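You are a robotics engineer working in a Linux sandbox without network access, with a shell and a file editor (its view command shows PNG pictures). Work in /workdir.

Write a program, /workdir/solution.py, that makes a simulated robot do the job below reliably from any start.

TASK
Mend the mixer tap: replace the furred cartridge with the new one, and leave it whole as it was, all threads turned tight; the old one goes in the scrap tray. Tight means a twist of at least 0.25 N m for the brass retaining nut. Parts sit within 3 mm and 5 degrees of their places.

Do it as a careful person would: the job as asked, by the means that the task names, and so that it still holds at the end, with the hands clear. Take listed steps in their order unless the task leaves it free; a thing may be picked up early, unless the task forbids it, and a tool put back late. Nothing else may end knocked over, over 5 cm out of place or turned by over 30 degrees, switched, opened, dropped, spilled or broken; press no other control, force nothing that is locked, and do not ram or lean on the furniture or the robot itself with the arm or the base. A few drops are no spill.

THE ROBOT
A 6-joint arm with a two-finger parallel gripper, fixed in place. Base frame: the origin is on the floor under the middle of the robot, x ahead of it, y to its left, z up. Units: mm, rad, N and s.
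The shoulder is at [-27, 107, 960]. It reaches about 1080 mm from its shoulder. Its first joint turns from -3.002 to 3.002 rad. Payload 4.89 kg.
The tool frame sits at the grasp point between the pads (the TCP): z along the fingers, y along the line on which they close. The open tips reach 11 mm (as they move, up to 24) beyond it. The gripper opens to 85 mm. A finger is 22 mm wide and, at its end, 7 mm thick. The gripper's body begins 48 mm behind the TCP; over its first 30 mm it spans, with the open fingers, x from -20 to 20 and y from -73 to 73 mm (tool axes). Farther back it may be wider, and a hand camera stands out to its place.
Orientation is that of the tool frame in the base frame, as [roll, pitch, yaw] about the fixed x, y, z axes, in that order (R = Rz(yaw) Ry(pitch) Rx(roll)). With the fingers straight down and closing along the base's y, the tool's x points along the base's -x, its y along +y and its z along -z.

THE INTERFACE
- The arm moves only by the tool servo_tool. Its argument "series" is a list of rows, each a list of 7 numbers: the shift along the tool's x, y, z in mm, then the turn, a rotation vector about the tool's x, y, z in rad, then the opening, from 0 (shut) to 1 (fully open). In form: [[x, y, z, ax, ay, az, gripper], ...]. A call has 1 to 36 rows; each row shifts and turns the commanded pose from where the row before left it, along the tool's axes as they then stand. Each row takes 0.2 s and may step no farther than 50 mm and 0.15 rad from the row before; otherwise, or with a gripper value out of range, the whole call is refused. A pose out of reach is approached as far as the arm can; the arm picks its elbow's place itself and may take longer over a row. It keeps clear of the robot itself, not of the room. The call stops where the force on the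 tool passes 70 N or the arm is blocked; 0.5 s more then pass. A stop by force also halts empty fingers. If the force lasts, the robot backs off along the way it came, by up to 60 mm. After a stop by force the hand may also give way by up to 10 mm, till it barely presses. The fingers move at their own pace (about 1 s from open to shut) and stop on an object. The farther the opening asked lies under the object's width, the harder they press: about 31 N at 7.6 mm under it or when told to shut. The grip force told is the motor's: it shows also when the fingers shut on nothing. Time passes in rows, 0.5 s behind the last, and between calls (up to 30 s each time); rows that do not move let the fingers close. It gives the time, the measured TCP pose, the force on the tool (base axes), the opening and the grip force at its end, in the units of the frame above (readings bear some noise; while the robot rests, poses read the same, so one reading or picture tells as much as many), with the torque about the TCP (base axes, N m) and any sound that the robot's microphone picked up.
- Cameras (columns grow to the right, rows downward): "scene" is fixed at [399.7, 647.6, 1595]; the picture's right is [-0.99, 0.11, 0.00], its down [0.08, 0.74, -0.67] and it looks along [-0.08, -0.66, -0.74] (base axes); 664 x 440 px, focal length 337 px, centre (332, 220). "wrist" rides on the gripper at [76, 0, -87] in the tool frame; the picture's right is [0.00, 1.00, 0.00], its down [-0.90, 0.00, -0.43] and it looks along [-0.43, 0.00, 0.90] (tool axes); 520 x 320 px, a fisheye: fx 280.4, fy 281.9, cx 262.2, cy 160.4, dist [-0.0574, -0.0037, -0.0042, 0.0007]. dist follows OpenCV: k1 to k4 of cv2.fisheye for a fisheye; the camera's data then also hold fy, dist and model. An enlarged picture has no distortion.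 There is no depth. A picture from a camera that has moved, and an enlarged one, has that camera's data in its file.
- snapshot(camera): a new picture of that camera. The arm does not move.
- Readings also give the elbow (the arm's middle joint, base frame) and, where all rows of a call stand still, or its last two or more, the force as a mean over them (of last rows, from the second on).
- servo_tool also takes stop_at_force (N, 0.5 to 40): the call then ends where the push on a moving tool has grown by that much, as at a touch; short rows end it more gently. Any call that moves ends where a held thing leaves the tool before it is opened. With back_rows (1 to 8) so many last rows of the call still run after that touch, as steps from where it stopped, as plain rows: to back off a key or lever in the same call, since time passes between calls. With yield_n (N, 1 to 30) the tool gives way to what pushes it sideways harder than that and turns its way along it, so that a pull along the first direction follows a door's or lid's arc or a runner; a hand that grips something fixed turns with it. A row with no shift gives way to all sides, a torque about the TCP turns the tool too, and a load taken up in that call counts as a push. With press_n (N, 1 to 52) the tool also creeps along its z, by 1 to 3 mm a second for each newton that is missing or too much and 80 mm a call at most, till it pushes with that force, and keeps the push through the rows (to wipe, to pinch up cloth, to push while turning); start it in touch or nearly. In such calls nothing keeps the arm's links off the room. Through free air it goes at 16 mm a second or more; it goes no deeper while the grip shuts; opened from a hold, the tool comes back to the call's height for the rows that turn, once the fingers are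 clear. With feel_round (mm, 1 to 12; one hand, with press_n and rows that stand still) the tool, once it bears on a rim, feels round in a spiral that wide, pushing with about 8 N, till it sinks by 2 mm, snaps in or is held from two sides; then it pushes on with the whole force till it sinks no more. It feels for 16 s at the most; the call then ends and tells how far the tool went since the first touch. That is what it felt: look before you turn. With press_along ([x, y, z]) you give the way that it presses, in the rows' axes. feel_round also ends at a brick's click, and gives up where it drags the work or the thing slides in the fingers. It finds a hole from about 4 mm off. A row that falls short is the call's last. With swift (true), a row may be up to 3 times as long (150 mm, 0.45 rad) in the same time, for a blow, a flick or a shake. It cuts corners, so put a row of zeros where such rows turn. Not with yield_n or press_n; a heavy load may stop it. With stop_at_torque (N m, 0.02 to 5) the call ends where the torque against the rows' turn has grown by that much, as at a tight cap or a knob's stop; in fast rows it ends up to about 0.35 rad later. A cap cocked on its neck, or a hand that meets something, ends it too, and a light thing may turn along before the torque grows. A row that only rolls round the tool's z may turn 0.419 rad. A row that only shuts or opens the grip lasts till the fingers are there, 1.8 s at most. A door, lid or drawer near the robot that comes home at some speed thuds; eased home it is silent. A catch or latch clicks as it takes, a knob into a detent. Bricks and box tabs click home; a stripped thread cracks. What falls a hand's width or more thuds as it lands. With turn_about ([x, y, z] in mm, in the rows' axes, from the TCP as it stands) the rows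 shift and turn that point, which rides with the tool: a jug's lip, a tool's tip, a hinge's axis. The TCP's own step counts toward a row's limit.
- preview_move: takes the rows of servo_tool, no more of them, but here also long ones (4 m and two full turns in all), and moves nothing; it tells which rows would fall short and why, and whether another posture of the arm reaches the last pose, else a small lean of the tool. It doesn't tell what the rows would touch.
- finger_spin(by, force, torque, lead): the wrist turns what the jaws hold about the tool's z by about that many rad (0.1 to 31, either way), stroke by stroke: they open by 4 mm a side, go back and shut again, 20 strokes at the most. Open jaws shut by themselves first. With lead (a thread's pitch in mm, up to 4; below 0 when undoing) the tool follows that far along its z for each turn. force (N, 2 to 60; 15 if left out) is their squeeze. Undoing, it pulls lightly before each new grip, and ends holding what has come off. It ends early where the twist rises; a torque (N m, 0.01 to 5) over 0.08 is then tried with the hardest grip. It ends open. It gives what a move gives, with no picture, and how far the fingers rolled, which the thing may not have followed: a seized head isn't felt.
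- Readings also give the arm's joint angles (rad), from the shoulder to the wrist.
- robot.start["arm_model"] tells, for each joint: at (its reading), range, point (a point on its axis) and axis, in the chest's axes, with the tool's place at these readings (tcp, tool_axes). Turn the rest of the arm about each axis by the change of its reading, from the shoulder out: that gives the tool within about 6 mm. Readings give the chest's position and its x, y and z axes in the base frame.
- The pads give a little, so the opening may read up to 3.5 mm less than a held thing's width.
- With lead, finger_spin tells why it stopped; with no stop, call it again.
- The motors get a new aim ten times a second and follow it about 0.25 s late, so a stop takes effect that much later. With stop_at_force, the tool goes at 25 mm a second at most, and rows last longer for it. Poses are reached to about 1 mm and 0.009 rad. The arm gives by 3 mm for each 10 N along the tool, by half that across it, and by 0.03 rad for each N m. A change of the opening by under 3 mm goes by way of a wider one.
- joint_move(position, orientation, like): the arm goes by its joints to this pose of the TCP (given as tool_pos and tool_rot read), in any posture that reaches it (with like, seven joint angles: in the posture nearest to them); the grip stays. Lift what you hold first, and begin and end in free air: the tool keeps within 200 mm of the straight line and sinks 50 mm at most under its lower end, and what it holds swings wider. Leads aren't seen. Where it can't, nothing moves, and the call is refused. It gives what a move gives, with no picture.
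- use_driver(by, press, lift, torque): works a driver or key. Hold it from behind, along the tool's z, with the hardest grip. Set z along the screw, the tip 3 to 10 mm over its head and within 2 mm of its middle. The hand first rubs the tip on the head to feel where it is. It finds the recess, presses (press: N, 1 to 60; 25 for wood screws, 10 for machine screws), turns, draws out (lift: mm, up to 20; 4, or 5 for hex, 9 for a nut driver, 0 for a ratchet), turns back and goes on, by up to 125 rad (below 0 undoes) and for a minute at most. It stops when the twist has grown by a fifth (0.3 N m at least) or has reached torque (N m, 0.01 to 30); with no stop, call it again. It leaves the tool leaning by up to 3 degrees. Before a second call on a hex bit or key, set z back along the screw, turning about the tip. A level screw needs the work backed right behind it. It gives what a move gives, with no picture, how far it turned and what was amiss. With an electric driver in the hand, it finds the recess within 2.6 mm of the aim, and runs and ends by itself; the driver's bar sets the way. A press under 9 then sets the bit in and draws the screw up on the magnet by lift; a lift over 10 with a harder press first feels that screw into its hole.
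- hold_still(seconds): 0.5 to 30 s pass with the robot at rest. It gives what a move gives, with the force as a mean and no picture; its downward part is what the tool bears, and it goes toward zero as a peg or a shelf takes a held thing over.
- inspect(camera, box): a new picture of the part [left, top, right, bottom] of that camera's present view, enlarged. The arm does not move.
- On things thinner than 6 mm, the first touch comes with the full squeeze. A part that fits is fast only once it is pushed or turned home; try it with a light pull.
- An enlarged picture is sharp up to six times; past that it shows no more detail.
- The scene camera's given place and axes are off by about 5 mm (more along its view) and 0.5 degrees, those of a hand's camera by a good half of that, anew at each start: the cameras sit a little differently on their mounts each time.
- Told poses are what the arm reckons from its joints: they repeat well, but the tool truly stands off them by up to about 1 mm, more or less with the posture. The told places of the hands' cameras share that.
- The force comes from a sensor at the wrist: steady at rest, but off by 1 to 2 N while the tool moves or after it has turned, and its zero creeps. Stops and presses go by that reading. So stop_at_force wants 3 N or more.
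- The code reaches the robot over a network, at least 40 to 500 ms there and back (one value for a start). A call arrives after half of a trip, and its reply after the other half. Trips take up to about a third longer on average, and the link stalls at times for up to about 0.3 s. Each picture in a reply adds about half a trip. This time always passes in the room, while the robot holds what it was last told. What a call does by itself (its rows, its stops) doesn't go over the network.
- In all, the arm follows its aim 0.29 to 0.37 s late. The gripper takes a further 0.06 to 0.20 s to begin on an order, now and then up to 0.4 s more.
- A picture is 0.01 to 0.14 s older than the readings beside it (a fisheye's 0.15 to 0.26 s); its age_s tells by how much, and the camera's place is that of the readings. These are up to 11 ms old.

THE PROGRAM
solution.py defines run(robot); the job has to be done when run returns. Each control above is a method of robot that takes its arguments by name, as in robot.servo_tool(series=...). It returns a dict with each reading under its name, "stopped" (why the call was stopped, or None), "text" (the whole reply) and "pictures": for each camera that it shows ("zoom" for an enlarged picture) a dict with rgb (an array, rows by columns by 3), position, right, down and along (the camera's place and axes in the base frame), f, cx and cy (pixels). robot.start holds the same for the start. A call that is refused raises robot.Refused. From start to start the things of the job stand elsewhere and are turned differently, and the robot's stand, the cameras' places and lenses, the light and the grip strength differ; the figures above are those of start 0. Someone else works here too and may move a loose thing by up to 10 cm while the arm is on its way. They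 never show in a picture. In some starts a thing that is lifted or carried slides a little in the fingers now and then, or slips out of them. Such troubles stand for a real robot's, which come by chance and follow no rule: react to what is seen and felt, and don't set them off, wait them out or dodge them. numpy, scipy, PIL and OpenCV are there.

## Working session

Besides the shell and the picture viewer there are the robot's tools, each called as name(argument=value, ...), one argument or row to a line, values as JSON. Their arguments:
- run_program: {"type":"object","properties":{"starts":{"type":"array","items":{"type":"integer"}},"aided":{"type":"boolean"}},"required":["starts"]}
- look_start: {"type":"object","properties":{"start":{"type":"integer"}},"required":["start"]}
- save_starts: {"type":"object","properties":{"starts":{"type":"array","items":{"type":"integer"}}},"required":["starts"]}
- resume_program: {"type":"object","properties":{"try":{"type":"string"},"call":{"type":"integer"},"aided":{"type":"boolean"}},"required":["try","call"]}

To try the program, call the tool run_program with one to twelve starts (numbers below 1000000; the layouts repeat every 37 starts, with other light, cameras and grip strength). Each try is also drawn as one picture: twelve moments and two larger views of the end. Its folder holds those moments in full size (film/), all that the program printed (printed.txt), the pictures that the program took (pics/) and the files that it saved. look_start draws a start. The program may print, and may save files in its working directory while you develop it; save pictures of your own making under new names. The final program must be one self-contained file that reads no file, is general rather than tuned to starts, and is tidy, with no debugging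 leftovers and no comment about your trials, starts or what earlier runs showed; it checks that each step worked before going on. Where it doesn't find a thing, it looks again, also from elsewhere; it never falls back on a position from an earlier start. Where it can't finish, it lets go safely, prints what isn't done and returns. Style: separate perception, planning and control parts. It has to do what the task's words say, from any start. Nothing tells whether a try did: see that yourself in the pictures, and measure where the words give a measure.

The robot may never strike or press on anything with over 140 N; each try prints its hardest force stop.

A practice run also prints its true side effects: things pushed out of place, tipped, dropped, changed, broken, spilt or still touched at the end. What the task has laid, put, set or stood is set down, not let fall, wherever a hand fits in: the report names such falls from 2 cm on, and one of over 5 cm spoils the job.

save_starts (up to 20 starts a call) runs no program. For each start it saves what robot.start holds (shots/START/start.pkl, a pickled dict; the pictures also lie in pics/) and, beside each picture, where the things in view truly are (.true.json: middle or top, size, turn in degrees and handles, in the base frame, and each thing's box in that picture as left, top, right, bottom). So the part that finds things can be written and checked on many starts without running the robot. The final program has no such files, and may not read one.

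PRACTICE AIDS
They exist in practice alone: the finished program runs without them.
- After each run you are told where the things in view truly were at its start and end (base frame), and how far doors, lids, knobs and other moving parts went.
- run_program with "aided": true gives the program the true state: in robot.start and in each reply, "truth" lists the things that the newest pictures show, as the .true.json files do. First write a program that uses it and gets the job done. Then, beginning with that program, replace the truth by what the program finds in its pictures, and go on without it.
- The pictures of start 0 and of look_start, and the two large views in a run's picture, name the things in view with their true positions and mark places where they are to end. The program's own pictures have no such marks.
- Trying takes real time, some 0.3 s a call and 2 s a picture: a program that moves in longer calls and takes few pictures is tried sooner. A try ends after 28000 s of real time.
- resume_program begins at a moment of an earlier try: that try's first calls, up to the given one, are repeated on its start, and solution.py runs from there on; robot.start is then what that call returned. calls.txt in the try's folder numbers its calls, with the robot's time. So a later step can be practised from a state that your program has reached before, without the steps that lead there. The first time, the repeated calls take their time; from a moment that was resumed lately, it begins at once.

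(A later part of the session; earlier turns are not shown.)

```bash
cd /workdir/dev; cat tq.sh tr.sh; grep -n "Setback\|tightened" ../runs/030_start115/trace.txt ../runs/030_start113/trace.txt ../runs/030_start118/trace.txt | cut -c1-200; ls ../runs/030_start115; head -c 1500 ../runs/030_start115/trace.txt; grep -il "crack" ../runs/030_*/trace.txt
```

```text
#!/bin/bash
W=${W:-165} ./tr.sh "$@" | grep -v "look_from/travel\|attempt/recover\|let_go/open\|recover/let_go\|overview/snap\|Fit(\[0. 0. 0.\]" | sed -e 's/ t=[0-9.]*//' -e 's/ Tz=[-0-9.]*//' -e 's/ j6=[-0-9.]*//' -e 's/ [0-9.]*s$//' -e 's/look_at\/close_up inspect/look/'
#!/bin/bash
# tr.sh RUN from to   (call numbers)
awk -v a=${2:-0} -v b=${3:-99999} '{ if (match($0,/^\[[0-9]+\]/)) n=substr($0,2,RLENGTH-2)+0; if (n>=a && n<=b) print }' /workdir/runs/$1/trace.txt | sed -e "s/{'stop_at_force': \([0-9.]*\)}/F\1/" -e "s/{'stop_at_torque': \([0-9.]*\)}/T\1/" -e 's/stopped in row \([0-9]*\).*as was asked.*/STOP\1/' -e 's/, / /g' -e 's/  */ /g' | cut -c1-${W:-200}
../runs/030_start115/trace.txt:113:>>> Setback (take off the limiter ring): the part has slipped from the fingers.
../runs/030_start115/trace.txt:338:>>> Setback (fit the retaining nut): the part has slipped from the fingers.
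../runs/030_start115/trace.txt:447:>>> The nut was tightened to 0.61 N m.
../runs/030_start113/trace.txt:349:>>> The nut was tightened to 0.47 N m.
../runs/030_start113/trace.txt:368:>>> Setback (fit the dome): the fingers closed to 39 mm on a part of 54 mm.
../runs/030_start118/trace.txt:343:>>> The nut was tightened to 0.47 N m.
../runs/030_start118/trace.txt:362:>>> Setback (fit the dome): the fingers closed to 39 mm on a part of 54 mm.
calls.txt
film
film.png
log.pkl
pics
printed.txt
solution.py
trace.txt
[0] <module>/run start
  * find_board -> [ 817.7 -277.7  760. ] b[ 817.7 -277.7  760. ] h135.0 l0.0 2.9s
[1] find_tap/glide n8  t=5.3 p=[669.3, -130.0, 1142.7] F=[1.4, -1.6, 0.9] Tz=-0.03 w=85.2 j6=0.358   
[2] glide/snapshot snapshot
  * find_board -> [ 817.7 -287.7  750. ] b[ 817.7 -287.7  750. ] h135.0 l0.0 2.7s
[3] find_tap/close_up inspect
  * fit_tap -> Fit([ 817.6 -286.9  755.7] b[ 817.6 -286.9  755.7] h135.1 l0.2 q=0.59/0.57 seen=1864) 2.2s
>>> Done: find the tap.
[4] look_from/travel n2  t=11.6 p=[668.8, -139.0, 1135.2] F=[1.8, -1.7, 1.4] Tz=-0.02 w=85.2 j6=0.344   
[5] overview/snapshot snapshot
[6] look_from/travel n6  t=13.7 p=[549.0, -258.9, 1135.6] F=[1.7, -1.6, 1.2] Tz=-0.01 w=85.2 j6=0.054   
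[7] overview/snapshot snapshot
[8] look_from/travel n11  t=16.8 p=[789.2, -17.9, 1135.9] F=[1.1, -2.0, 1.2] Tz=-0.02 w=85.2 j6=0.576   
[9] overview/snapshot snapshot
  * find_leaflet -> [ 840.4 -439.6  746.7] b[-124.   92.   -9.] h5.0 l0.0 0.7s
  * find_tray -> [ 688.5 -436.9  755.7] b[-14.5 197.3   0. ] h-90.6 l0.0 1.3s
[10] look_from/travel n8  t=21.3 p=[690.3, -230.9, 1075.6] F=[1.4, -1.3, 1.3] Tz=-0.03 w=85.2 j6=0.234   
[11] calibrate/close_up inspect
  * solve_mount -> ([-0.  0.  0.] r[-0.  0.  0.], [ 815.7 -284.9  909.7] b[  2.8  -0.1 154. ] h0.2 l0.0, [0.]) 0.0s
[12] look_from/travel n4  t=23.1 p=[758.9, -157.5, 1076.9] F=[1.3, -2.1, 1.0] Tz=-0.02 w=85.2 j6=0.367   
[13] calibrate/close_up inspect
  * solve_mount -> ([0. 0. 0.] r[0.  0.  0.1], [ 814.6 -284.2  911
```

View /workdir/runs/030_start118/film.png

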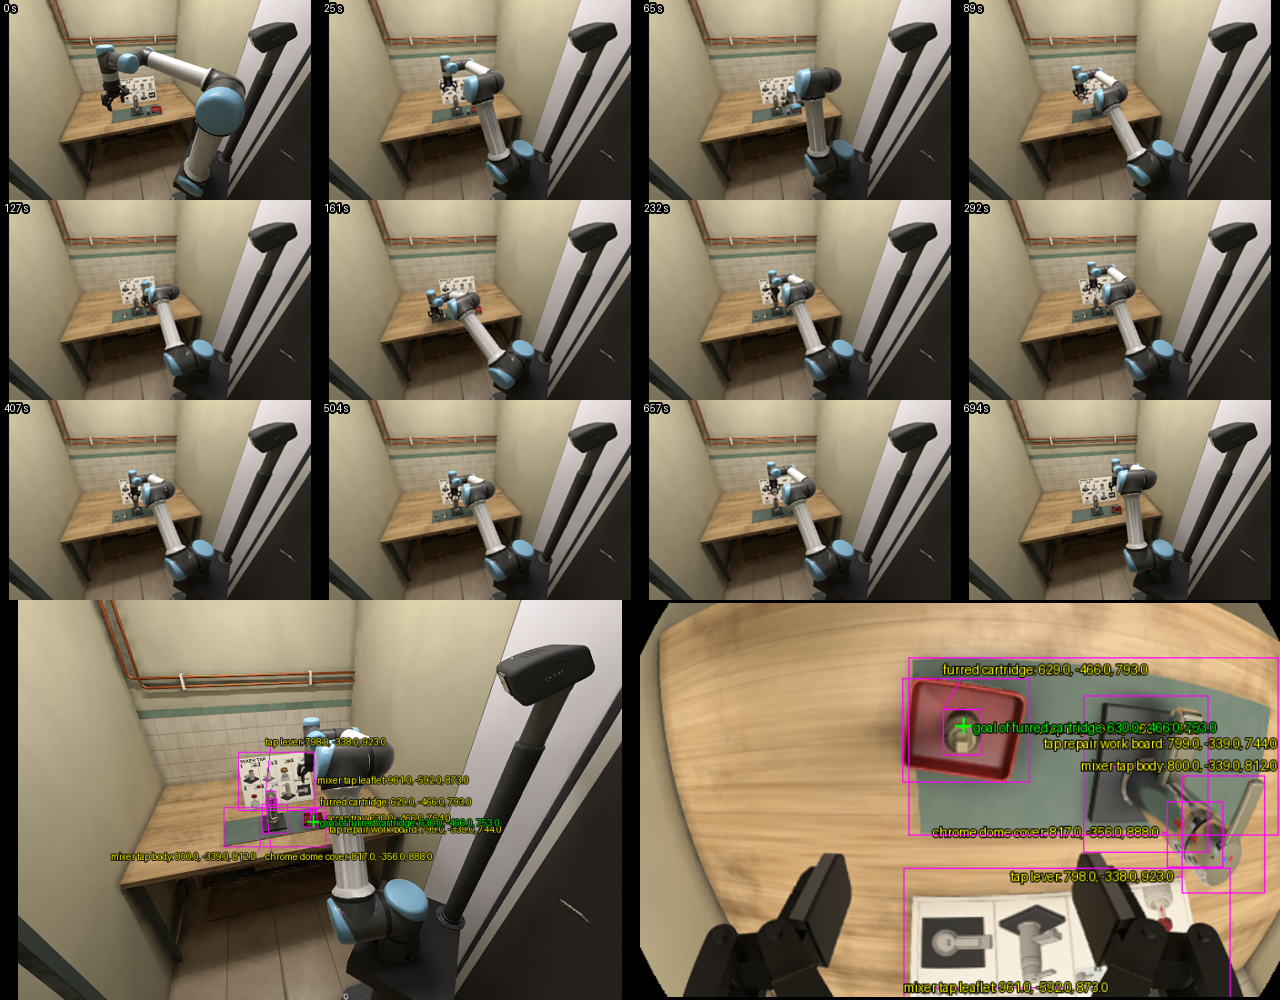

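```bash
cd /workdir/dev; sed -n 348,392p ../runs/030_start118/trace.txt | sed -e 's/, / /g' -e 's/  */ /g' | cut -c1-170; echo ......; sed -n 415,448p ../runs/030_start115/trace.txt | sed -e 's/, / /g' -e 's/  */ /g' | cut -c1-170
```

```text
 * fit_tap -> Fit([ 816.2 -355.9 748.8] b[ 0.3 -0.4 0. ] h-0.2 l0.1 q=0.78/0.77 seen=1003) 0.3s
 * fit_on_tap retaining nut -> Fit([ 816.2 -356.1 876.5] b[ 0.1 -0.2 127.7] h-0.4 l0.2 q=0.90/0.85 seen=369) 0.7s
 * check_tap retaining nut -> [ -0.2 0.1 127.7] r[-0.1 -0.1 -0.2] 1.0s
>>> Done: fit the retaining nut.
[269] look_from/travel n8 t=524.9 p=[901.9 -145.7 901.4] F=[-0.4 -2.5 -0.7] Tz=0.03 w=85.2 j6=0.456 
[270] look_at/close_up inspect
 * fit_standing dome -> Fit([ 903.7 -147.8 748.8] b[ 85.2 -209.6 0. ] h0.0 l0.0 q=0.87/0.86 seen=519) 0.1s
 * examine dome -> [ 903.7 -147.8 748.8] b[ 85.2 -209.6 0. ] h0.0 l0.0 0.2s
 * fitting_grasp dome -> Grasp([-0. 0. 23.5] z[0.0 -0.0 -1.0] y[0.26 -0.97 0.0] 70) 0.3s
[271] close_on/travel n3 t=526.9 p=[902.9 -147.6 857.6] F=[-0.2 -2.0 -0.1] Tz=0.03 w=70.0 j6=0.185 
[272] close_on/travel n2 t=528.0 p=[903.8 -148.0 827.1] F=[-0.3 -2.1 -0.4] Tz=0.03 w=70.0 j6=0.187 
[273] close_on/feel n11 {'stop_at_force': 5} t=530.9 p=[903.9 -147.9 773.2] F=[0.3 -0.2 0.1] Tz=0.01 w=70.0 j6=0.194 
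[274] close_on/settle n2 t=532.1 p=[904.1 -147.8 772.4] F=[0.1 0.3 0.1] Tz=-0.01 w=70.0 j6=0.194 
[275] close_on/grip n1 t=533.4 p=[904.1 -147.8 772.4] F=[0.1 0.0 0.2] Tz=-0.01 w=39.2 j6=0.194 
>>> Setback (fit the dome): the fingers closed to 39 mm on a part of 54 mm.
[276] attempt/recover n6 t=535.4 p=[904.1 -147.8 772.4] F=[-0.2 0.1 0.0] Tz=-0.01 w=39.2 j6=0.194 
[277] let_go/open n1 t=536.7 p=[904.1 -147.8 772.4] F=[0.2 -0.1 0.1] Tz=-0.01 w=55.2 j6=0.194 
[278] recover/let_go n4 t=538.3 p=[904.1 -148.1 827.2] F=[-0.1 0.0 -0.5] Tz=-0.01 w=55.2 j6=0.194 
[279] look_from/travel n1 t=539.9 p=[904.2 -148.3 857.7] F=[-0.2 -0.3 -0.7] Tz=-0.01 w=85.2 j6=0.194 
[280] look_from/travel n3 t=541.2 p=[901.8 -146.1 901.7] F=[0.0 -1.0 -0.2] Tz=-0.01 w=85.2 j6=0.452 
[281] look_at/close_up inspect
 * fit_standing dome -> Fit([ 901.1 -130.7 748.8] b[ 99.1 -219.9 0. ] h0.0 l0.0 q=0.14/0.09 seen=507) 0.1s
[282] look_from/travel n11 t=546.0 p=[910.4 -181.7 896.7] F=[0.8 1.7 0.3] Tz=-0.1 w=85.2 j6=-0.654 
[283] look_at/close_up inspect
 * fit_anyhow dome -> Fit([ 946.5 -171. 749.7] b[ 38.5 -223.4 0.9] h-120.5 l0.4 q=0.82/0.78 seen=932) 3.5s
 * examine dome -> [ 946.9 -171.1 749. ] b[ 38.1 -223.6 0.2] h-120.5 l0.4 5.2s
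 * fitting_grasp dome -> Grasp([ 0. 0. 23.5] z[0.0 -0.0 -1.0] y[0.0 -1.0 0.0] 70) 0.2s
[284] look_from/travel n11 t=552.9 p=[816.3 -355.5 984.4] F=[0.0 -0.1 -0.3] Tz=0.0 w=85.2 j6=0.187 
[285] measure_tap/close_up inspect
 * fit_tap -> Fit([ 816. -355.8 748.7] b[ 0.5 -0.3 -0.1] h-0.1 l0.0 q=0.80/0.78 seen=978) 0.3s
[286] look_from/travel n9 t=555.9 p=[920.3 -143.7 896.4] F=[0.0 -0.9 -1.0] Tz=0.0 w=85.2 j6=0.49 
[287] look_at/close_up inspect
 * fit_standing dome -> Fit([ 947.1 -171.6 749.3] b[ 37.6 -223.4 0.5] h-120.6 l0.4 q=0.83/0.80 seen=461) 0.1s
 * examine dome -> [ 947.3 -171.7 749. ] b[ 37.4 -223.4 0.2] h-120.6 l0.4 0.2s
 * fitting_grasp dome -> Grasp([ 0. 0. 23.5] z[0.0 -0.0 -1.0] y[0.0 -1.0 0.0] 70) 0.3s
[288] close_on/travel n18 t=561.0 p=[947.3 -171.9 857.1] F=[-0.1 -4.3 -1.4] Tz=0.06 w=70.0 j6=2.545 
[289] close_on/travel n2 t=562.1 p=[947.9 -171.6 827.3] F=[-0.5 -4.0 -1.8] Tz=0.04 w=70.0 j6=2.545 
[290] close_on/feel n11 {'stop_at_force': 5} t=565.1 p=[947.5 -171.6 774.4] F=[0.1 -0.2 0.2] Tz=0.01 w=70.0 j6=2.545 
[291] close_on/settle n2 t=566.2 p=[947.5 -171.6 772.1] F=[0.2 -0.3 0.5] Tz=0.01 w=70.0 j6=2.545 
[292] close_on/grip n1 t=567.7 p=[947.5 -171.6 772.2] F=[0.2 0.0 0.6] Tz=0.01 w=54.0 j6=2.553 
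[293] bring/pick n6 t=569.7 p=[948.1 -172.0 801.0] F=[0.4 0.1 0.0] Tz=0.0 w=54.0 j6=2.553 
[294] bring/travel n4 t=571.7 p=[947.6 -172.5 874.9] F=[0.2 -0.3 -0.2] Tz=0.01 w=54.0 j6=2.553 
[295] bring/travel n18 t=576.1 p=[816.5 -355.8 970.4] F=[0.5 3.6 0.9] Tz=-0.04 w=54.0 j6=0.19 
[296] look_in_hand/close_up inspect
 * fit_held dome -> Fit([ 816.7 -356.6 947.7] b[ -0.6 -0.2 198.9] h0.1 l0.3 q=0.83/0.79 seen=478) 0.6s
......
[311] wind_back/roll n13 t=618.9 p=[817.7 -288.7 901.1] F=[-5.5 5.7 -4.4] Tz=0.09 w=58.5 j6=-2.089 
[312] wind_back/settle n2 t=620.0 p=[818.3 -287.6 902.3] F=[-5.7 5.5 -4.9] Tz=0.1 w=58.5 j6=-2.086 
[313] wind_back/settle n2 t=621.1 p=[817.4 -287.1 901.2] F=[-5.5 5.2 -4.7] Tz=0.1 w=58.5 j6=-2.086 
[314] wind_back/settle n2 t=622.2 p=[817.6 -288.7 901.3] F=[-5.1 5.5 -4.9] Tz=0.08 w=58.5 j6=-2.087 
[315] wind_back/grip n1 t=623.5 p=[817.6 -288.7 901.5] F=[-5.0 5.0 -3.8] Tz=0.12 w=42.0 j6=-2.087 
[316] screw_on/advance n3 t=624.8 p=[817.6 -288.7 901.5] F=[-5.1 5.4 -1.7] Tz=0.07 w=42.0 j6=-2.087 
[317] turn_nut/roll n8 {'stop_at_torque': 0.3} t=627.1 p=[816.8 -288.1 901.2] F=[-1.0 0.2 4.0] Tz=0.01 w=42.0 j6=-1.038 
[318] turn_nut/roll n8 {'stop_at_torque': 0.3} t=629.4 p=[816.8 -286.9 900.9] F=[0.9 2.0 5.4] Tz=0.02 w=42.0 j6=0.005 
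[319] turn_nut/roll n8 {'stop_at_torque': 0.3} t=631.7 p=[818.0 -286.2 900.4] F=[2.7 2.9 4.9] Tz=0.0 w=42.0 j6=1.052 
[320] turn_nut/roll n8 {'stop_at_torque': 0.3} t=634.0 p=[818.9 -287.2 900.4] F=[4.7 2.5 2.0] Tz=0.03 w=42.0 j6=2.101 
[321] wind_back/open n1 t=635.9 p=[818.9 -287.0 900.4] F=[0.9 -0.9 0.7] Tz=-0.02 w=58.5 j6=2.103 
[322] wind_back/roll n13 t=639.2 p=[817.6 -288.3 900.5] F=[-5.4 5.7 -4.6] Tz=0.08 w=58.5 j6=-2.091 
[323] wind_back/grip n1 t=640.7 p=[817.7 -288.3 900.6] F=[-4.6 5.6 -4.7] Tz=0.09 w=42.0 j6=-2.091 
[324] screw_on/advance n3 t=642.0 p=[817.7 -288.3 900.6] F=[-4.7 5.8 -2.1] Tz=0.07 w=42.0 j6=-2.091 
[325] turn_nut/roll n8 {'stop_at_torque': 0.3} t=644.3 p=[817.2 -287.9 900.4] F=[1.4 -1.8 4.1] Tz=0.02 w=42.0 j6=-1.044 
[326] turn_nut/roll n6 {'stop_at_torque': 0.3} t=646.2 p=[817.1 -287.5 900.0] F=[-2.2 0.8 3.7] Tz=0.03 w=42.0 j6=-0.429 
[327] turn_nut/roll n36 {'stop_at_torque': 0.18} t=651.4 p=[817.4 -287.2 899.9] F=[1.7 -0.9 1.6] Tz=-0.15 w=42.0 j6=0.141 stopped in row 20: the torque grew by the amount
[328] tighten/open n1 t=652.5 p=[817.4 -287.2 899.9] F=[0.9 -1.4 0.9] Tz=-0.02 w=58.0 j6=0.133 
[329] tighten/roll n2 t=653.6 p=[817.4 -287.2 899.9] F=[0.7 -1.1 0.9] Tz=-0.03 w=58.0 j6=0.103 
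[330] tighten/settle n2 t=654.7 p=[817.6 -288.8 899.9] F=[0.6 -0.6 0.8] Tz=-0.01 w=58.0 j6=0.093 
[331] tighten/settle n2 t=655.8 p=[818.5 -287.6 900.8] F=[0.9 -0.7 1.0] Tz=-0.02 w=58.5 j6=0.094 
[332] tighten/settle n2 t=656.9 p=[818.5 -287.9 900.0] F=[0.7 -0.8 1.1] Tz=-0.01 w=58.0 j6=0.103 
[333] tighten/grip n1 t=658.6 p=[817.4 -287.4 900.5] F=[2.5 1.7 1.5] Tz=-0.09 w=42.0 j6=0.105 
[334] tighten/roll n2 t=659.7 p=[817.4 -287.4 900.5] F=[1.8 0.4 1.1] Tz=0.13 w=42.0 j6=0.122 
[335] tighten/roll n2 t=660.8 p=[817.4 -287.4 900.5] F=[-0.3 -2.1 1.9] Tz=0.02 w=42.0 j6=0.145 
[336] tighten/roll n2 t=661.9 p=[817.4 -287.4 900.5] F=[2.2 -2.5 1.0] Tz=0.26 w=42.0 j6=0.166 
[337] tighten/roll n2 t=663.0 p=[817.5 -287.3 900.5] F=[0.3 -0.6 2.2] Tz=0.16 w=42.0 j6=0.195 
[338] tighten/roll n2 t=664.1 p=[817.5 -287.4 900.5] F=[2.4 -1.1 1.3] Tz=0.35 w=42.0 j6=0.213 
[339] tighten/roll n2 t=665.2 p=[817.5 -287.3 900.5] F=[0.5 -2.8 1.9] Tz=0.29 w=42.0 j6=0.236 
[340] tighten/roll n2 t=666.3 p=[817.5 -287.3 900.5] F=[0.7 -0.5 2.0] Tz=0.39 w=42.0 j6=0.258 
[341] tighten/roll n2 t=667.4 p=[817.5 -287.3 900.5] F=[2.3 -1.3 1.4] Tz=0.59 w=42.0 j6=0.286 
[342] tighten/open n1 t=668.7 p=[817.5 -287.3 900.5] F=[1.5 -1.3 1.2] Tz=-0.02 w=58.5 j6=0.304 
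>>> The nut was tightened to 0.61 N m.
[343] let_go/open n1 t=669.6 p=[817.5 -287.3 900.5] F=[1.3 -1.6 1.2] Tz=-0.03 w=58.5 j6=0.304 
```

```bash
cd /workdir/dev; cat src/25_parts.py; cat sh.py | head -40
```

```text
def box(xs, ys, zs, pose=np.eye(4), rounding=0.0):
    """A solid: its pose, its half sizes, and a radius by which it is widened all round its z axis."""
    bounds = np.array([xs, ys, zs], float)
    return pose @ shift(*bounds.mean(1)), np.ptp(bounds, axis=1) / 2, rounding


def drum(radius, zs):
    return box((0, 0), (0, 0), zs, rounding=radius)


@dataclass(frozen=True, eq=False)
class Part:
    name: str
    mesh: Mesh
    solids: list
    tint: str        # its telling colour, if it has one
    period: float    # the turn about its axis after which it looks the same
    width: float     # across the sides that the fingers hold
    band: tuple      # from where to where those sides run, over its foot
    tips: float      # the fingertips' height over its foot in the usual grip
    seat: float      # its foot's height over the board when it is fitted
    entry: float     # how far over the seat the close fit begins
    press: float     # the push that sends it home
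    snaps: bool      # whether it is heard to go home
    rights: float    # it rocks back onto its foot from this lean
    falls: tuple     # how it can lie other than on its foot

    @property
    def sag(self):
        """The extra clearance that allows for the part sliding down to the fingertips."""
        return max(0.0, self.band[1] - self.tips - 8)


ON_SIDE, ON_HEAD = turn(x=np.pi / 2), turn(x=np.pi)
HANDLE = shift(z=26.5) @ turn(y=-9 * DEG)
SPOUT = shift(z=65) @ turn(y=-10 * DEG)

LEVER = Part(
    'lever',
    Mesh([loop(0, 26), loop(4.7, 26, 4, np.pi / 4), loop(4.7, 11, 4, np.pi / 4)]
         + lathe((21, 11), (21, 0), (24.5, 0), (24.5, 27), (23.9, 29), (22.7, 31), (21, 33), (0, 33)),
         bar(22, 75.4, 9.8, 2.8, 2, HANDLE)),
    [drum(24.5, (0, 33)), box((22, 78), (-10, 10), (-4, 3), HANDLE)],
    tint='', period=2 * np.pi, width=49, band=(0, 26), tips=2.5, seat=153, entry=14, press=17, snaps=True,
    rights=30 * DEG,
    falls=(turn(y=11 * DEG) @ ON_SIDE, turn(y=11 * DEG) @ inverse(ON_SIDE), turn(y=-5 * DEG) @ ON_HEAD))
RING = Part(
    'limiter ring',
    Mesh(lathe((9.15, 11), (9.15, 0), (15.8, 0), (15.8, 11), (9.15, 11), (9.15, 10.9))),
    [drum(16, (0, 11))],
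    tint='red', period=15 * DEG, width=32, band=(0, 11), tips=2.2, seat=152, entry=8, press=6, snaps=False,
    rights=45 * DEG, falls=(ON_SIDE,))
DOME = Part(
    'dome',
    Mesh(lathe((18.4, 26), (18.5, 25.7), (23, 21), (25, 15), (25, 0), (27.1, 0), (27.1, 17.3), (26.35, 20.5),
               (24.75, 23.7), (18.4, 26), (18.4, 25.9))),
    [drum(27, (0, 23)), drum(22, (23, 26))],
    tint='', period=0.1 * DEG, width=54, band=(0, 17), tips=3.5, seat=126, entry=19, press=14, snaps=True,
    rights=35 * DEG, falls=(ON_SIDE, turn(x=110 * DEG), ON_HEAD))
NUT = Part(
    'retaining nut',
    Mesh(lathe((12.5, 17.4), (12.5, 12.4), (18.3, 12.4), (18.3, 0))
         + [loop(21.05, 0, 6), loop(21.05, 16.6, 6), loop(20.25, 17.4, 6)] + lathe((12.5, 17.4), (12.5, 17.3))),
    [drum(23, (0, 17.4))],
    tint='brass', period=60 * DEG, width=42, band=(0, 17), tips=2.6, seat=127.6, entry=13, press=4, snaps=False,
    rights=40 * DEG, falls=(ON_SIDE, ON_HEAD))
CARTRIDGE = dict(
    mesh=Mesh(lathe((0, 0), (17.5, 0), (17.5, 42), (12, 42), (12, 54), (9, 54), (9, 62), (0, 62)),
              block((-4.5, 4.5), (-4.5, 4.5), (62, 80)),
              *[block((-2, 2), mark, (42, 42.1))[1:] for mark in ((12.5, 17), (-17, -12.5))]),
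    solids=[drum(17.5, (0, 42)), drum(12, (42, 62)), drum(6.5, (62, 80))],
    period=np.pi, width=35, band=(0, 42), tips=31, seat=98, entry=28, press=10, snaps=False,
    rights=0.0, falls=(ON_SIDE, ON_SIDE @ turn(z=np.pi / 4)))
OLD = Part('furred cartridge', tint='', **CARTRIDGE)
NEW = Part('new cartridge', tint='blue', **CARTRIDGE)

LEVER_DOTS = {'red': (6, -4, 33.5), 'blue': (6, 4, 33.5)}
RING_TEETH = 24
THREAD_PITCH = 1.5
THREAD_TURNS = 3

PLATE = (-55, 85), (-60, 60), (0, 14)
BODY_MESH = Mesh(lathe((0, 14), (31, 14), (31, 21), (27, 21), (27, 126), (21.45, 126), (21.45, 126.1), (19, 126.1),
                       (17.9, 125), (17.9, 98), (0, 98)),
                 block(*PLATE), bar(26, 102.5, 14.9, 6.7, 2.3, SPOUT))
BODY_SOLIDS = [box(*PLATE), drum(31, (14, 21)), drum(27, (21, 126)), box((20, 108), (-16, 16), (-16, 8), SPOUT)]
TAP_TOP = Mesh(lathe((27, 30), (27, 126), (27, 188)), block((22, 78), (-11, 11), (178, 196)))
TAP_HEIGHT = 188

BOARD = (-75, 125), (-260, 260), (-9, 0)
BENCH = (-600, 245), (-668, 668), (-500, -9)   # in the board's frame; it fills an alcove
WALLS = [box(xs, ys, (-500, 1500)) for xs, ys in (((-900, -600), (-900, 900)),
                                                   ((-900, 1200), (668, 1200)), ((-900, 1200), (-1200, -668)))]

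TRAY_FLOOR = 4
TRAY_BOTTOM = (-55, 55), (-45, 45), (0, TRAY_FLOOR)
TRAY_MESH = Mesh([rounded_outline(*row) for row in (
    (0, 0, 0, 0), (54, 44, 11, 0), (55, 45, 11, 29.5), (52.5, 42.5, 8.5, 29.5), (50, 40, 8.5, TRAY_FLOOR),
    (0, 0, 0, TRAY_FLOOR))])
TRAY_SOLIDS = ([box(*TRAY_BOTTOM)]
               + [box((51 * side, 56 * side), (-46, 46), (0, 30)) for side in (1, -1)]
               + [box((-56, 56), (41 * side, 46 * side), (0, 30)) for side in (1, -1)])

LEAFLET = (-60, 0), (-215, 215), (0, 285), turn(y=-19 * DEG)
LEAFLET_MESH = Mesh(block(*LEAFLET))

FULL_OPENING = 85.0


def fingertips(opening):
    """How far the fingertips reach beyond the TCP."""
    return float(np.interp(opening, (0, 30, 45, 60, 72, 85), (24, 23, 21.5, 19, 15.5, 11)))


def hand_boxes(opening):
    """The fingers, their links and the palm, as ranges along the tool's axes."""
    tip, inner = fingertips(opening), opening / 2
    finger = (((-11, 11), (inner, inner + 7), (tip - 6, tip)),
              ((-11, 11), (inner, inner + 14), (tip - 38, tip - 6)),
              ((-15, 15), (inner, inner + 30), (tip - 56, tip - 38)),
              ((-20, 20), (0.75 * inner, 62 + 0.14 * opening), (-90, tip - 56)))
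    return ([(xs, sorted(side * y for y in ys), zs) for side in (1, -1) for xs, ys, zs in finger]
            + [((-20, 20), (-30, 30), (-90, -48))])


HAND_FITTINGS = [((62, 99), (-15, 15), (-119, -83)), ((-56, 62), (-20, 20), (-121, -85))]


# sh.py run:call[:r] ...   montage of logged pictures with the fits drawn (r = raw too)
from core import *
out=[]; S=int(os.environ.get('S',420))
for a in sys.argv[1:]:
    run,i,*o=a.split(':'); run=run.replace('_','_start'); i=int(i); v=logview(run,i); e=runlog(run)[i]
    fits=[f for f in e.get('fits',[]) if f[1] in PARTS and f[3]>0]
    if 'r' in o or not fits: out.append((a,v.rgb))
    if fits and 'R' not in o:
        f=fits[-1]; out.append((f'{a} {f[0]} {f[3]:.2f}',draw(v,[(PARTS[f[1]].mesh,f[2])],crop=None if 'w' in o else S)))
mont([(t,cv2.resize(a,None,fx=S/max(a.shape[:2]),fy=S/max(a.shape[:2]),interpolation=cv2.INTER_AREA)) for t,a in out],int(os.environ.get('C',3)),'/workdir/dev/o.png')
```

```bash
cd /workdir/runs; for d in 030_start*; do echo -n "$d: "; grep "check_tap retaining nut" $d/trace.txt | sed -n '1p;$p' | sed -e 's/.*-> //' -e 's/ [0-9.]*s$//' -e 's/  */ /g' | tr '\n' '|'; grep "check_tap limiter" $d/trace.txt | tail -1 | sed -e 's/.*-> //' -e 's/ [0-9.]*s$//' -e 's/  */ /g'| tr '\n' '|';  grep "check_tap new" $d/trace.txt | tail -1 | sed -e 's/.*-> //' -e 's/ [0-9.]*s$//' -e 's/  */ /g'; done
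```

```text
030_start112: [ -0.1 0.1 127.7] r[ 0.2 -0.4 0.1]|[ 0.1 -0. 127.6] r[ 0.1 -0.3 -0. ]|[ 0. -0.4 152. ] r[-0. -0.8 0. ]|[-0.5 0.2 98.2] r[-0. 0.1 -1.3]
030_start113: [ 0. -0. 127.6] r[ 0.1 -0.7 0.1]|[ -0. -0.3 127.6] r[-0. -0.6 1.1]|[ 0.3 -0. 151.9] r[ 0.6 -1.2 -0.5]|[ 0.2 0.4 98. ] r[ 0.1 -0.2 2. ]
030_start114: [ 0. -0. 127.6] r[-0.1 -0.5 0.1]|[ 0.2 -0.1 127.5] r[-0.2 -0.6 1. ]|[ 0.3 0.1 151.9] r[-0.4 -1.6 -0. ]|[-0.4 0.1 98.2] r[-0.1 0.1 -0.9]
030_start115: [ 0. -0.1 127.6] r[-0.2 -0.2 -0. ]|[ 0.3 -0. 127.5] r[-0.2 -0.2 -1.4]|[ -0. -0.4 152.1] r[ 0. -1. -0.2]|[-0.6 0.1 98.1] r[ 0. 0.3 -0.4]
030_start116: [ 0. 0.2 127.6] r[ 0.1 -0.5 -0.2]|[ 0.1 0.2 127.6] r[-0.2 -0.3 2.1]|[ 0.3 0.4 151.9] r[ 0.1 -0.5 0.1]|[-0.4 -0.2 98.1] r[-0.1 0.2 1.9]
030_start117: [ -0. 0. 127.6] r[ 0.1 -0.4 0. ]|[ 0.2 0.1 127.5] r[ 0.1 -0.5 0.4]|[ 0.3 -0.6 151.9] r[ 0.1 -1. 1.2]|[-0.2 -0.1 98.1] r[ 0.1 -0.1 -0.8]
030_start118: [ -0. 0. 127.6] r[-0. -0.3 -0.1]|[ -0.2 0.1 127.7] r[-0.1 -0.1 -0.2]|[ 0.7 -0.2 151.7] r[-0.2 -0.4 0. ]|[ 0. -0.1 97.9] r[-0.1 0.2 0.3]
030_start119: [ -0. 0. 127.6] r[ 0.1 -0.5 0.2]|[ 0.1 -0. 127.6] r[ 0. -0.5 1.1]|[ 0.4 -0.1 151.9] r[-0.1 -1. 0.3]|[-0.3 0.2 98.1] r[-0. -0.1 0.6]
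030_start120: [ -0. 0. 127.6] r[-0.1 -0.2 -0. ]|[ 0. 0.3 127.6] r[-0. -0.2 0.9]|[ 0.2 -0.1 151.9] r[ 0.3 -1.2 -0.1]|[-0.4 -0.4 98.1] r[-0.1 0.3 0.9]
030_start121: [ -0. 0. 127.6] r[-0.1 -0.4 0.1]|[ 0.2 0. 127.5] r[-0. -0.5 1.3]|[ -0.2 -0.1 152.1] r[ 0.2 -0.5 0.4]|[-0.4 0. 98.1] r[-0. 0.1 -0.3]
030_start122: [ -0. -0. 127.6] r[-0.2 -0.4 0.1]|[ -0.1 0.1 127.7] r[-0.1 -0.4 1.4]|[ 0.5 -0. 151.8] r[ 0.1 -0.4 0. ]|[-0.5 0.1 98.1] r[-0. 0.1 0.1]
030_start123: [ -0.1 0. 127.6] r[-0.2 -0.3 0.1]|[ -0. -0.1 127.6] r[-0.2 -0.2 0.7]|[ 0.3 0.7 151.9] r[-0.1 -0.9 -0.2]|[-0.3 0.1 98.1] r[-0.1 0.2 -0.8]
```

```bash
cd /workdir/dev; cat src/10_geometry.py src/20_shapes.py src/30_view.py
```

```text
# ======================================================================================================
# Geometry
# ======================================================================================================

UP = np.array([0.0, 0.0, 1.0])
DEG = np.pi / 180


def shift(x=0.0, y=0.0, z=0.0):
    pose = np.eye(4)
    pose[:3, 3] = x, y, z
    return pose


def turn(x=0.0, y=0.0, z=0.0):
    """The pose that turns by the rotation vector (x, y, z)."""
    pose = np.eye(4)
    pose[:3, :3] = cv2.Rodrigues(np.array([x, y, z], float))[0]
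    return pose


FINGERS_DOWN = turn(x=np.pi)


def inverse(pose):
    back = np.eye(4)
    back[:3, :3] = pose[:3, :3].T
    back[:3, 3] = -pose[:3, :3].T @ pose[:3, 3]
    return back


def apply(pose, points):
    return np.asarray(points, float) @ pose[:3, :3].T + pose[:3, 3]


def place(pose):
    return pose[:3, 3].copy()


def moved_to(pose, point):
    pose = pose.copy()
    pose[:3, 3] = point
    return pose


def at_height(pose, z):
    return moved_to(pose, (pose[0, 3], pose[1, 3], z))


def rotation_vector(pose):
    return Rotation.from_matrix(pose[:3, :3]).as_rotvec()


def blend(pose, other, share):
    change = inverse(pose) @ other
    return pose @ shift(*share * place(change)) @ turn(*share * rotation_vector(change))


def heading(pose):
    return np.arctan2(pose[1, 0], pose[0, 0])


def lean(pose):
    """The angle between a frame's z axis and straight up."""
    return np.arccos(np.clip(pose[2, 2], -1, 1))


def wrap(angle, period=2 * np.pi):
    return (angle + period / 2) % period - period / 2


def length(vectors):
    return np.linalg.norm(vectors, axis=-1)


def unit(vectors):
    return vectors / (length(vectors)[..., None] + 1e-12)


def leaning(direction):
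    """The shortest turn that takes straight up to the given direction."""
    axis = np.cross(UP, direction)
    return turn(*unit(axis) * np.arctan2(length(axis), direction[2]))


def levelled(pose):
    """The same pose with its z axis set straight up by the shortest turn."""
    return moved_to(inverse(leaning(pose[:3, 2])) @ pose, place(pose))


# ======================================================================================================
# Shapes: surface meshes for seeing, simple solids for keeping clear
# ======================================================================================================

SEGMENTS = 48
CREASE = np.cos(20 * DEG)


def loop(radius, z, sides=None, corner=0.0):
    """A level outline: a circle, or a polygon whose flats touch that circle."""
    angle = np.arange(SEGMENTS) * 2 * np.pi / SEGMENTS
    if sides:
        radius = radius / np.cos(wrap(angle - corner - np.pi / sides, 2 * np.pi / sides))
    return np.c_[radius * np.cos(angle), radius * np.sin(angle), np.full(SEGMENTS, float(z))]


def lathe(*profile):
    return [loop(radius, z) for radius, z in profile]


def block(xs, ys, zs, pose=np.eye(4)):
    outline = np.array([(xs[0], ys[0]), (xs[1], ys[0]), (xs[1], ys[1]), (xs[0], ys[1])], float)
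    middle = np.tile(outline.mean(0), (4, 1))
    levels = ((middle, zs[0]), (outline, zs[0]), (outline, zs[1]), (middle, zs[1]))
    return [apply(pose, np.c_[points, np.full(4, z)]) for points, z in levels]


def bar(start, end, half_width, half_height, bevel, pose):
    """A bar with bevelled edges that runs along the x axis of the pose."""
    def section(x, y, z, b):
        outline = ((y, b - z), (y, z - b), (y - b, z), (b - y, z), (-y, z - b), (-y, b - z), (b - y, -z), (y - b, -z))
        return apply(pose, np.c_[np.full(8, x), outline])
    return [section(start, half_width, half_height, bevel), section(end - bevel, half_width, half_height, bevel),
            section(end, half_width - bevel, half_height - bevel, 0.05), section(end, 0, 0, 0)]


def rounded_outline(half_x, half_y, radius, z):
    points = []
    for quarter, (sx, sy) in enumerate(((1, 1), (-1, 1), (-1, -1), (1, -1))):
        for angle in (quarter + np.linspace(0, 1, 7)) * np.pi / 2:
            points.append((sx * (half_x - radius) + radius * np.cos(angle),
                           sy * (half_y - radius) + radius * np.sin(angle), z))
    return np.array(points)


class Mesh:
    """Surfaces skinned over rows of outlines, each row running from below, round the outside, to above."""

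    def __init__(self, *skins):
        self.skins = skins
        ends, sides, triangles = [], [], []
        for skin in skins:
            grid = np.array(skin)
            onward = np.roll(grid, -1, axis=1)
            normals = unit(np.cross(onward[1:] - grid[:-1], grid[1:] - onward[:-1]))
            ends += [np.stack([grid[1:-1], onward[1:-1]], 2), np.stack([grid[:-1], grid[1:]], 2)]
            sides += [np.stack([normals[:-1], normals[1:]], 2), np.stack([normals, np.roll(normals, 1, 1)], 2)]
            triangles += [np.stack([grid[:-1], onward[:-1], onward[1:]], 2),
                          np.stack([grid[:-1], onward[1:], grid[1:]], 2)]
        self.ends, self.sides = (np.concatenate([a.reshape(-1, 2, 3) for a in b]) for b in (ends, sides))
        self.sharp = (self.sides[:, 0] * self.sides[:, 1]).sum(1) < CREASE
        self.triangles = np.concatenate([a.reshape(-1, 3, 3) for a in triangles])
        self.corners = np.unique(self.triangles.reshape(-1, 3).round(3), axis=0)
        self.middle = (self.corners.min(0) + self.corners.max(0)) / 2
        self.radius = length(self.corners - self.middle).max()

    @classmethod
    def joined(cls, placed):
        return cls(*[apply(pose, skin) for mesh, pose in placed for skin in mesh.skins])

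    def hides(self, pose, eye, points):
        """Which of the points this mesh covers, seen from the eye."""
        hidden = np.zeros(len(points), bool)
        rays = points - eye
        near = np.flatnonzero(length(np.cross(unit(rays), apply(pose, self.middle) - eye)) < self.radius)
        if len(near):
            a, b, c = np.moveaxis(apply(pose, self.triangles) - eye, 1, 0)
            normals = np.cross([b, c, a], [c, a, b])
            volumes = (a * normals[0]).sum(1)
            facing = volumes < -1e-3
            normals = (normals[:, facing] / volumes[facing, None]).astype(np.float32)
            for batch in np.array_split(near, len(near) // 300 + 1):
                shares = normals @ rays[batch].T.astype(np.float32)
                hidden[batch] = ((shares.min(0) > -1e-4) & (shares.sum(0) > 1.006)).any(0)
        return hidden

    def edges(self, pose, eye, spacing=2.5):
        """Points on the creases and contours that the eye sees, their directions and the length of each."""
        facing = ((apply(inverse(pose), eye) - self.ends.mean(1))[:, None] * self.sides).sum(2) > 0
        ends = apply(pose, self.ends[(facing[:, 0] != facing[:, 1]) | (self.sharp & facing.any(1))])
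        spans = ends[:, 1] - ends[:, 0]
        counts = np.maximum(1, np.round(length(spans) / spacing)).astype(int)
        owner = np.repeat(np.arange(len(ends)), counts)
        along = np.concatenate([(np.arange(n) + 0.5) / n for n in counts])
        points = ends[owner, 0] + spans[owner] * along[:, None]
        seen = ~self.hides(pose, eye, points)
        return points[seen], unit(spans)[owner][seen], (length(spans) / counts)[owner][seen]

    def lowest(self, pose):
        return apply(pose, self.corners)[:, 2].min()


# ======================================================================================================
# Perception
# ======================================================================================================

class View:
    """One picture with its camera.

    `mount` corrects the told camera pose, `screens` hide what is behind them, and `cast` is taken off the colours.
    """

    def __init__(self, picture, mount=np.eye(4), screens=(), cast=0.0):
        self.rgb = picture['rgb']
        self.told = shift(*picture['position'])
        axes = np.c_[picture['right'], picture['down'], picture['along']]
        self.told[:3, :3] = Rotation.from_matrix(axes).as_matrix()
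        self.focal = np.array([picture['f'], picture.get('fy', picture['f'])], float)
        self.centre = np.array([picture['cx'], picture['cy']], float) - 0.5
        self.fisheye = picture['dist'] if picture.get('model') == 'fisheye' else None
        self.size = np.array(self.rgb.shape[1::-1])
        self.mount = mount
        self.screens = list(screens)
        self.log = np.log(cv2.GaussianBlur(self.rgb.astype(np.float32), (0, 0), 0.8) + 14) - np.float32(cast)

    @property
    def pose(self):
        return self.told @ self.mount

    @property
    def eye(self):
        return place(self.pose)

    def _bent(self, angle):
        return angle * (1 + sum(k * angle ** (2 * n + 2) for n, k in enumerate(self.fisheye)))

    def project(self, points):
        local = apply(inverse(self.pose), points)
        if self.fisheye is None:
            flat = local[..., :2] / np.maximum(local[..., 2:], 1e-3)
        else:
            angle = np.minimum(np.arctan2(length(local[..., :2]), local[..., 2]), 1.5)
            flat = unit(local[..., :2]) * self._bent(angle)[..., None]
        return flat * self.focal + self.centre

    def rays(self, pixels):
        flat = (np.asarray(pixels, float) - self.centre) / self.focal
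        if self.fisheye is not None:
            table = np.linspace(0, 1.5, 300)
            flat = unit(flat) * np.tan(np.interp(length(flat), self._bent(table), table))[..., None]
        return unit(np.concatenate([flat, np.ones_like(flat[..., :1])], -1)) @ self.pose[:3, :3].T

    def on_level(self, pixels, z):
        rays = self.rays(pixels)
        return self.eye + rays * (z - self.eye[2]) / np.minimum(rays[..., 2:], -1e-3)

    def inside(self, pixels, margin=3):
        return ((pixels >= margin) & (pixels < self.size - 1 - margin)).all(-1)

    def pixels_per_mm(self, point):
        return self.focal[0] / length(point - self.eye)

    def shows(self, points, screens=()):
        seen = self.inside(self.project(points))
        for mesh, pose in [*self.screens, *screens]:
            seen &= ~mesh.hides(pose, self.eye, points)
        return seen


def sample(image, pixels):
    """The image's values at these pixels, whatever the shape of their array."""
    pixels = np.asarray(pixels, np.float32)
    if not pixels.size:
        return np.zeros(pixels.shape[:-1] + image.shape[2:], np.float32)
    grid = pixels.reshape(len(pixels), -1, 2)
    values = cv2.remap(image, grid, None, cv2.INTER_LINEAR, borderMode=cv2.BORDER_REPLICATE)
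    return values.reshape(pixels.shape[:-1] + image.shape[2:])


# ---- Fitting a mesh to the edges in pictures

FAINT_EDGE = 0.022
FREE = (15, 15, 15, 0.3, 0.3, 0.3)
UPRIGHT = (15, 15, 15, 0.002, 0.002, 0.3)
SLIDING = (15, 15, 0.3, 0.002, 0.002, 0.3)


@dataclass
class Fit:
    pose: np.ndarray
    quality: float = 0.0   # the share of the expected edges that was found
    weakest: float = 0.0   # the same for the edges of the direction that fares worst
    seen: float = 0.0      # the length of the expected edges

    @property
    def evidence(self):
        """Millimetres of edge found beyond what clutter would give."""
        return ((self.quality + self.weakest) / 2 - 0.28) * self.seen


class Outline:
    """The edges that a mesh in a pose would show in a view."""

    def __init__(self, view, mesh, pose, screens=(), spacing=2.5):
        points, directions, lengths = mesh.edges(pose, view.eye, spacing)
        seen = view.shows(points, screens)
        points, directions = points[seen], directions[seen]
        self.view = view
        self.local = apply(inverse(pose), points)
        self.scale = view.pixels_per_mm(apply(pose, mesh.middle))
        self.tangents = unit(view.project(points + 0.2 * directions) - view.project(points))
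        self.normals = self.tangents[:, ::-1] * (1, -1)
        self.lengths = lengths[seen] * length(np.cross(directions, unit(points - view.eye)))

    def pixels(self, pose):
        return self.view.project(apply(pose, self.local))

    def edge_profile(self, pose, reach):
        """Across each point: offsets in pixels, how clearly an edge runs along there (0 to 1), and its slope."""
        across = np.arange(-reach - 1, reach + 2)
        patch = sample(self.view.log, self.pixels(pose)[:, None, None]
                       + self.normals[:, None, None] * across[:, None, None]
                       + self.tangents[:, None, None] * np.arange(-3, 4)[:, None])
        slope = (((patch[:, 2:] - patch[:, :-2]).mean(2) / 2) ** 2).sum(-1)
        skew = (((patch[:, 1:-1, 4:] - patch[:, 1:-1, :3]).mean(2) / 4) ** 2).sum(-1)
        return across[1:-1], slope / (slope + 8 * skew + FAINT_EDGE ** 2), np.sqrt(slope)

    def nearest_edges(self, pose, spread):
        """For each point the offset of the likeliest edge, in pixels, and its worth (0 to 1)."""
        spread = max(spread * self.scale, 0.9)
        across, clear, slope = self.edge_profile(pose, int(2.5 * spread) + 2)
        before, here, after = slope[:, :-2], slope[:, 1:-1], slope[:, 2:]
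        offsets = across[1:-1] + np.clip((after - before) / (2 * np.maximum(2 * here - before - after, 1e-6)), -1, 1)
        worth = clear[:, 1:-1] * (here >= before) * (here >= after) * np.exp(-0.5 * (offsets / spread) ** 2)
        best = np.arange(len(worth)), worth.argmax(1)
        return offsets[best], worth[best]


def judge(views, mesh, pose, screens=(), spread=0.6):
    seen = found = weakest = 0.0
    for view in views:
        o = Outline(view, mesh, pose, screens)
        worth = o.nearest_edges(pose, spread)[1]
        expected, met = (o.normals.T * weights @ o.normals for weights in (o.lengths, o.lengths * worth))
        seen += np.trace(expected)
        found += np.trace(met)
        weakest += np.trace(expected) * np.linalg.eigvals(np.linalg.solve(expected + np.eye(2), met)).real.min()
    return Fit(pose, found / max(seen, 40), weakest / max(seen, 40), seen)


def refine(views, mesh, pose, slack=SLIDING, axes=np.eye(4), screens=(), spread=2.0):
    """Draw the mesh onto the nearest edges. `slack` is how far it may shift and turn along the given axes."""
    pivot = moved_to(axes, apply(pose, mesh.middle))
    held = inverse(pivot) @ pose
    slack = np.array(slack, float)
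    nudges = np.diag([0.1, 0.1, 0.1, 0.002, 0.002, 0.002])

    def posed(change):
        return pivot @ shift(*change[:3]) @ turn(*change[3:]) @ held

    change = np.zeros(6)
    for width in np.geomspace(spread, 0.4, 4):
        outlines = [Outline(view, mesh, posed(change), screens) for view in views]
        for _ in range(4):
            stiffness, pull = np.diag(slack ** -2), -change / slack ** 2
            now, nudged = posed(change), [posed(change + nudge) for nudge in nudges]
            for o in outlines:
                offsets, worth = o.nearest_edges(now, width)
                pixels = o.pixels(now)
                rates = np.array([((o.pixels(p) - pixels) * o.normals).sum(1) for p in nudged]).T / np.diag(nudges)
                weights = worth * o.lengths / (4 * (width * o.scale) ** 2)
                stiffness = stiffness + rates.T * weights @ rates
                pull = pull + rates.T * weights @ offsets
            change += np.linalg.solve(stiffness, pull)
    return judge(views, mesh, posed(change), screens)


class EdgeMap:
    """A small copy of a view that tells, for eight directions, where edges run."""

    def __init__(self, view, point):
        self.shrink = min(1.0, 1.1 / view.pixels_per_mm(point))
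        small = cv2.resize(view.log, None, fx=self.shrink, fy=self.shrink, interpolation=cv2.INTER_AREA)
        dx, dy = (cv2.Scharr(small, cv2.CV_32F, *order) / 32 for order in ((1, 0), (0, 1)))
        total = (dx ** 2 + dy ** 2).sum(-1)
        self.layers = []
        for angle in np.arange(8) * np.pi / 8:
            slope = ((dx * float(np.cos(angle)) + dy * float(np.sin(angle))) ** 2).sum(-1)
            clear = slope / (slope + 6 * (total - slope) + (2 * FAINT_EDGE) ** 2)
            self.layers.append(cv2.GaussianBlur(clear, (0, 0), 0.7) - 0.5 * cv2.blur(clear, (13, 13)))

    def best_shift(self, outline, pose, reach):
        """Slide the outline over the picture by up to `reach` mm: the best score and its shift in pixels."""
        span = int(reach * outline.scale * self.shrink) + 1
        layers = [np.pad(layer, span + 1) for layer in self.layers]
        cells = np.round((outline.pixels(pose) + 0.5) * self.shrink - 0.5).astype(int) + 1
        kinds = np.round(np.arctan2(outline.normals[:, 1], outline.normals[:, 0]) * 8 / np.pi).astype(int) % 8
        score = np.zeros((2 * span + 1,) * 2, np.float32)
        for (x, y), kind, weight in zip(cells, kinds, outline.lengths):
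            score += float(weight) * layers[kind][y:y + 2 * span + 1, x:x + 2 * span + 1]
        _, best, _, cell = cv2.minMaxLoc(score)
        return best - 0.12 * outline.lengths.sum(), (np.array(cell) - span) / self.shrink


def search(views, mesh, guesses, reach, slack=SLIDING, axes=np.eye(4), screens=(), keep=4):
    """Slide each guessed pose level by up to `reach` mm, refine the likeliest, and give the fits, best first."""
    view = views[0]
    edges = EdgeMap(view, apply(guesses[0], mesh.middle))
    scored = []
    for pose in guesses:
        score, offset = edges.best_shift(Outline(view, mesh, pose, screens, spacing=3.5), pose, reach)
        middle = apply(pose, mesh.middle)
        scored.append((score, shift(*view.on_level(view.project(middle) + offset, middle[2]) - middle) @ pose))
    scored.sort(key=lambda entry: -entry[0])
    fits = [refine(views, mesh, pose, slack, axes, screens) for _, pose in scored[:keep]]
    return sorted(fits, key=lambda fit: -fit.evidence)
```

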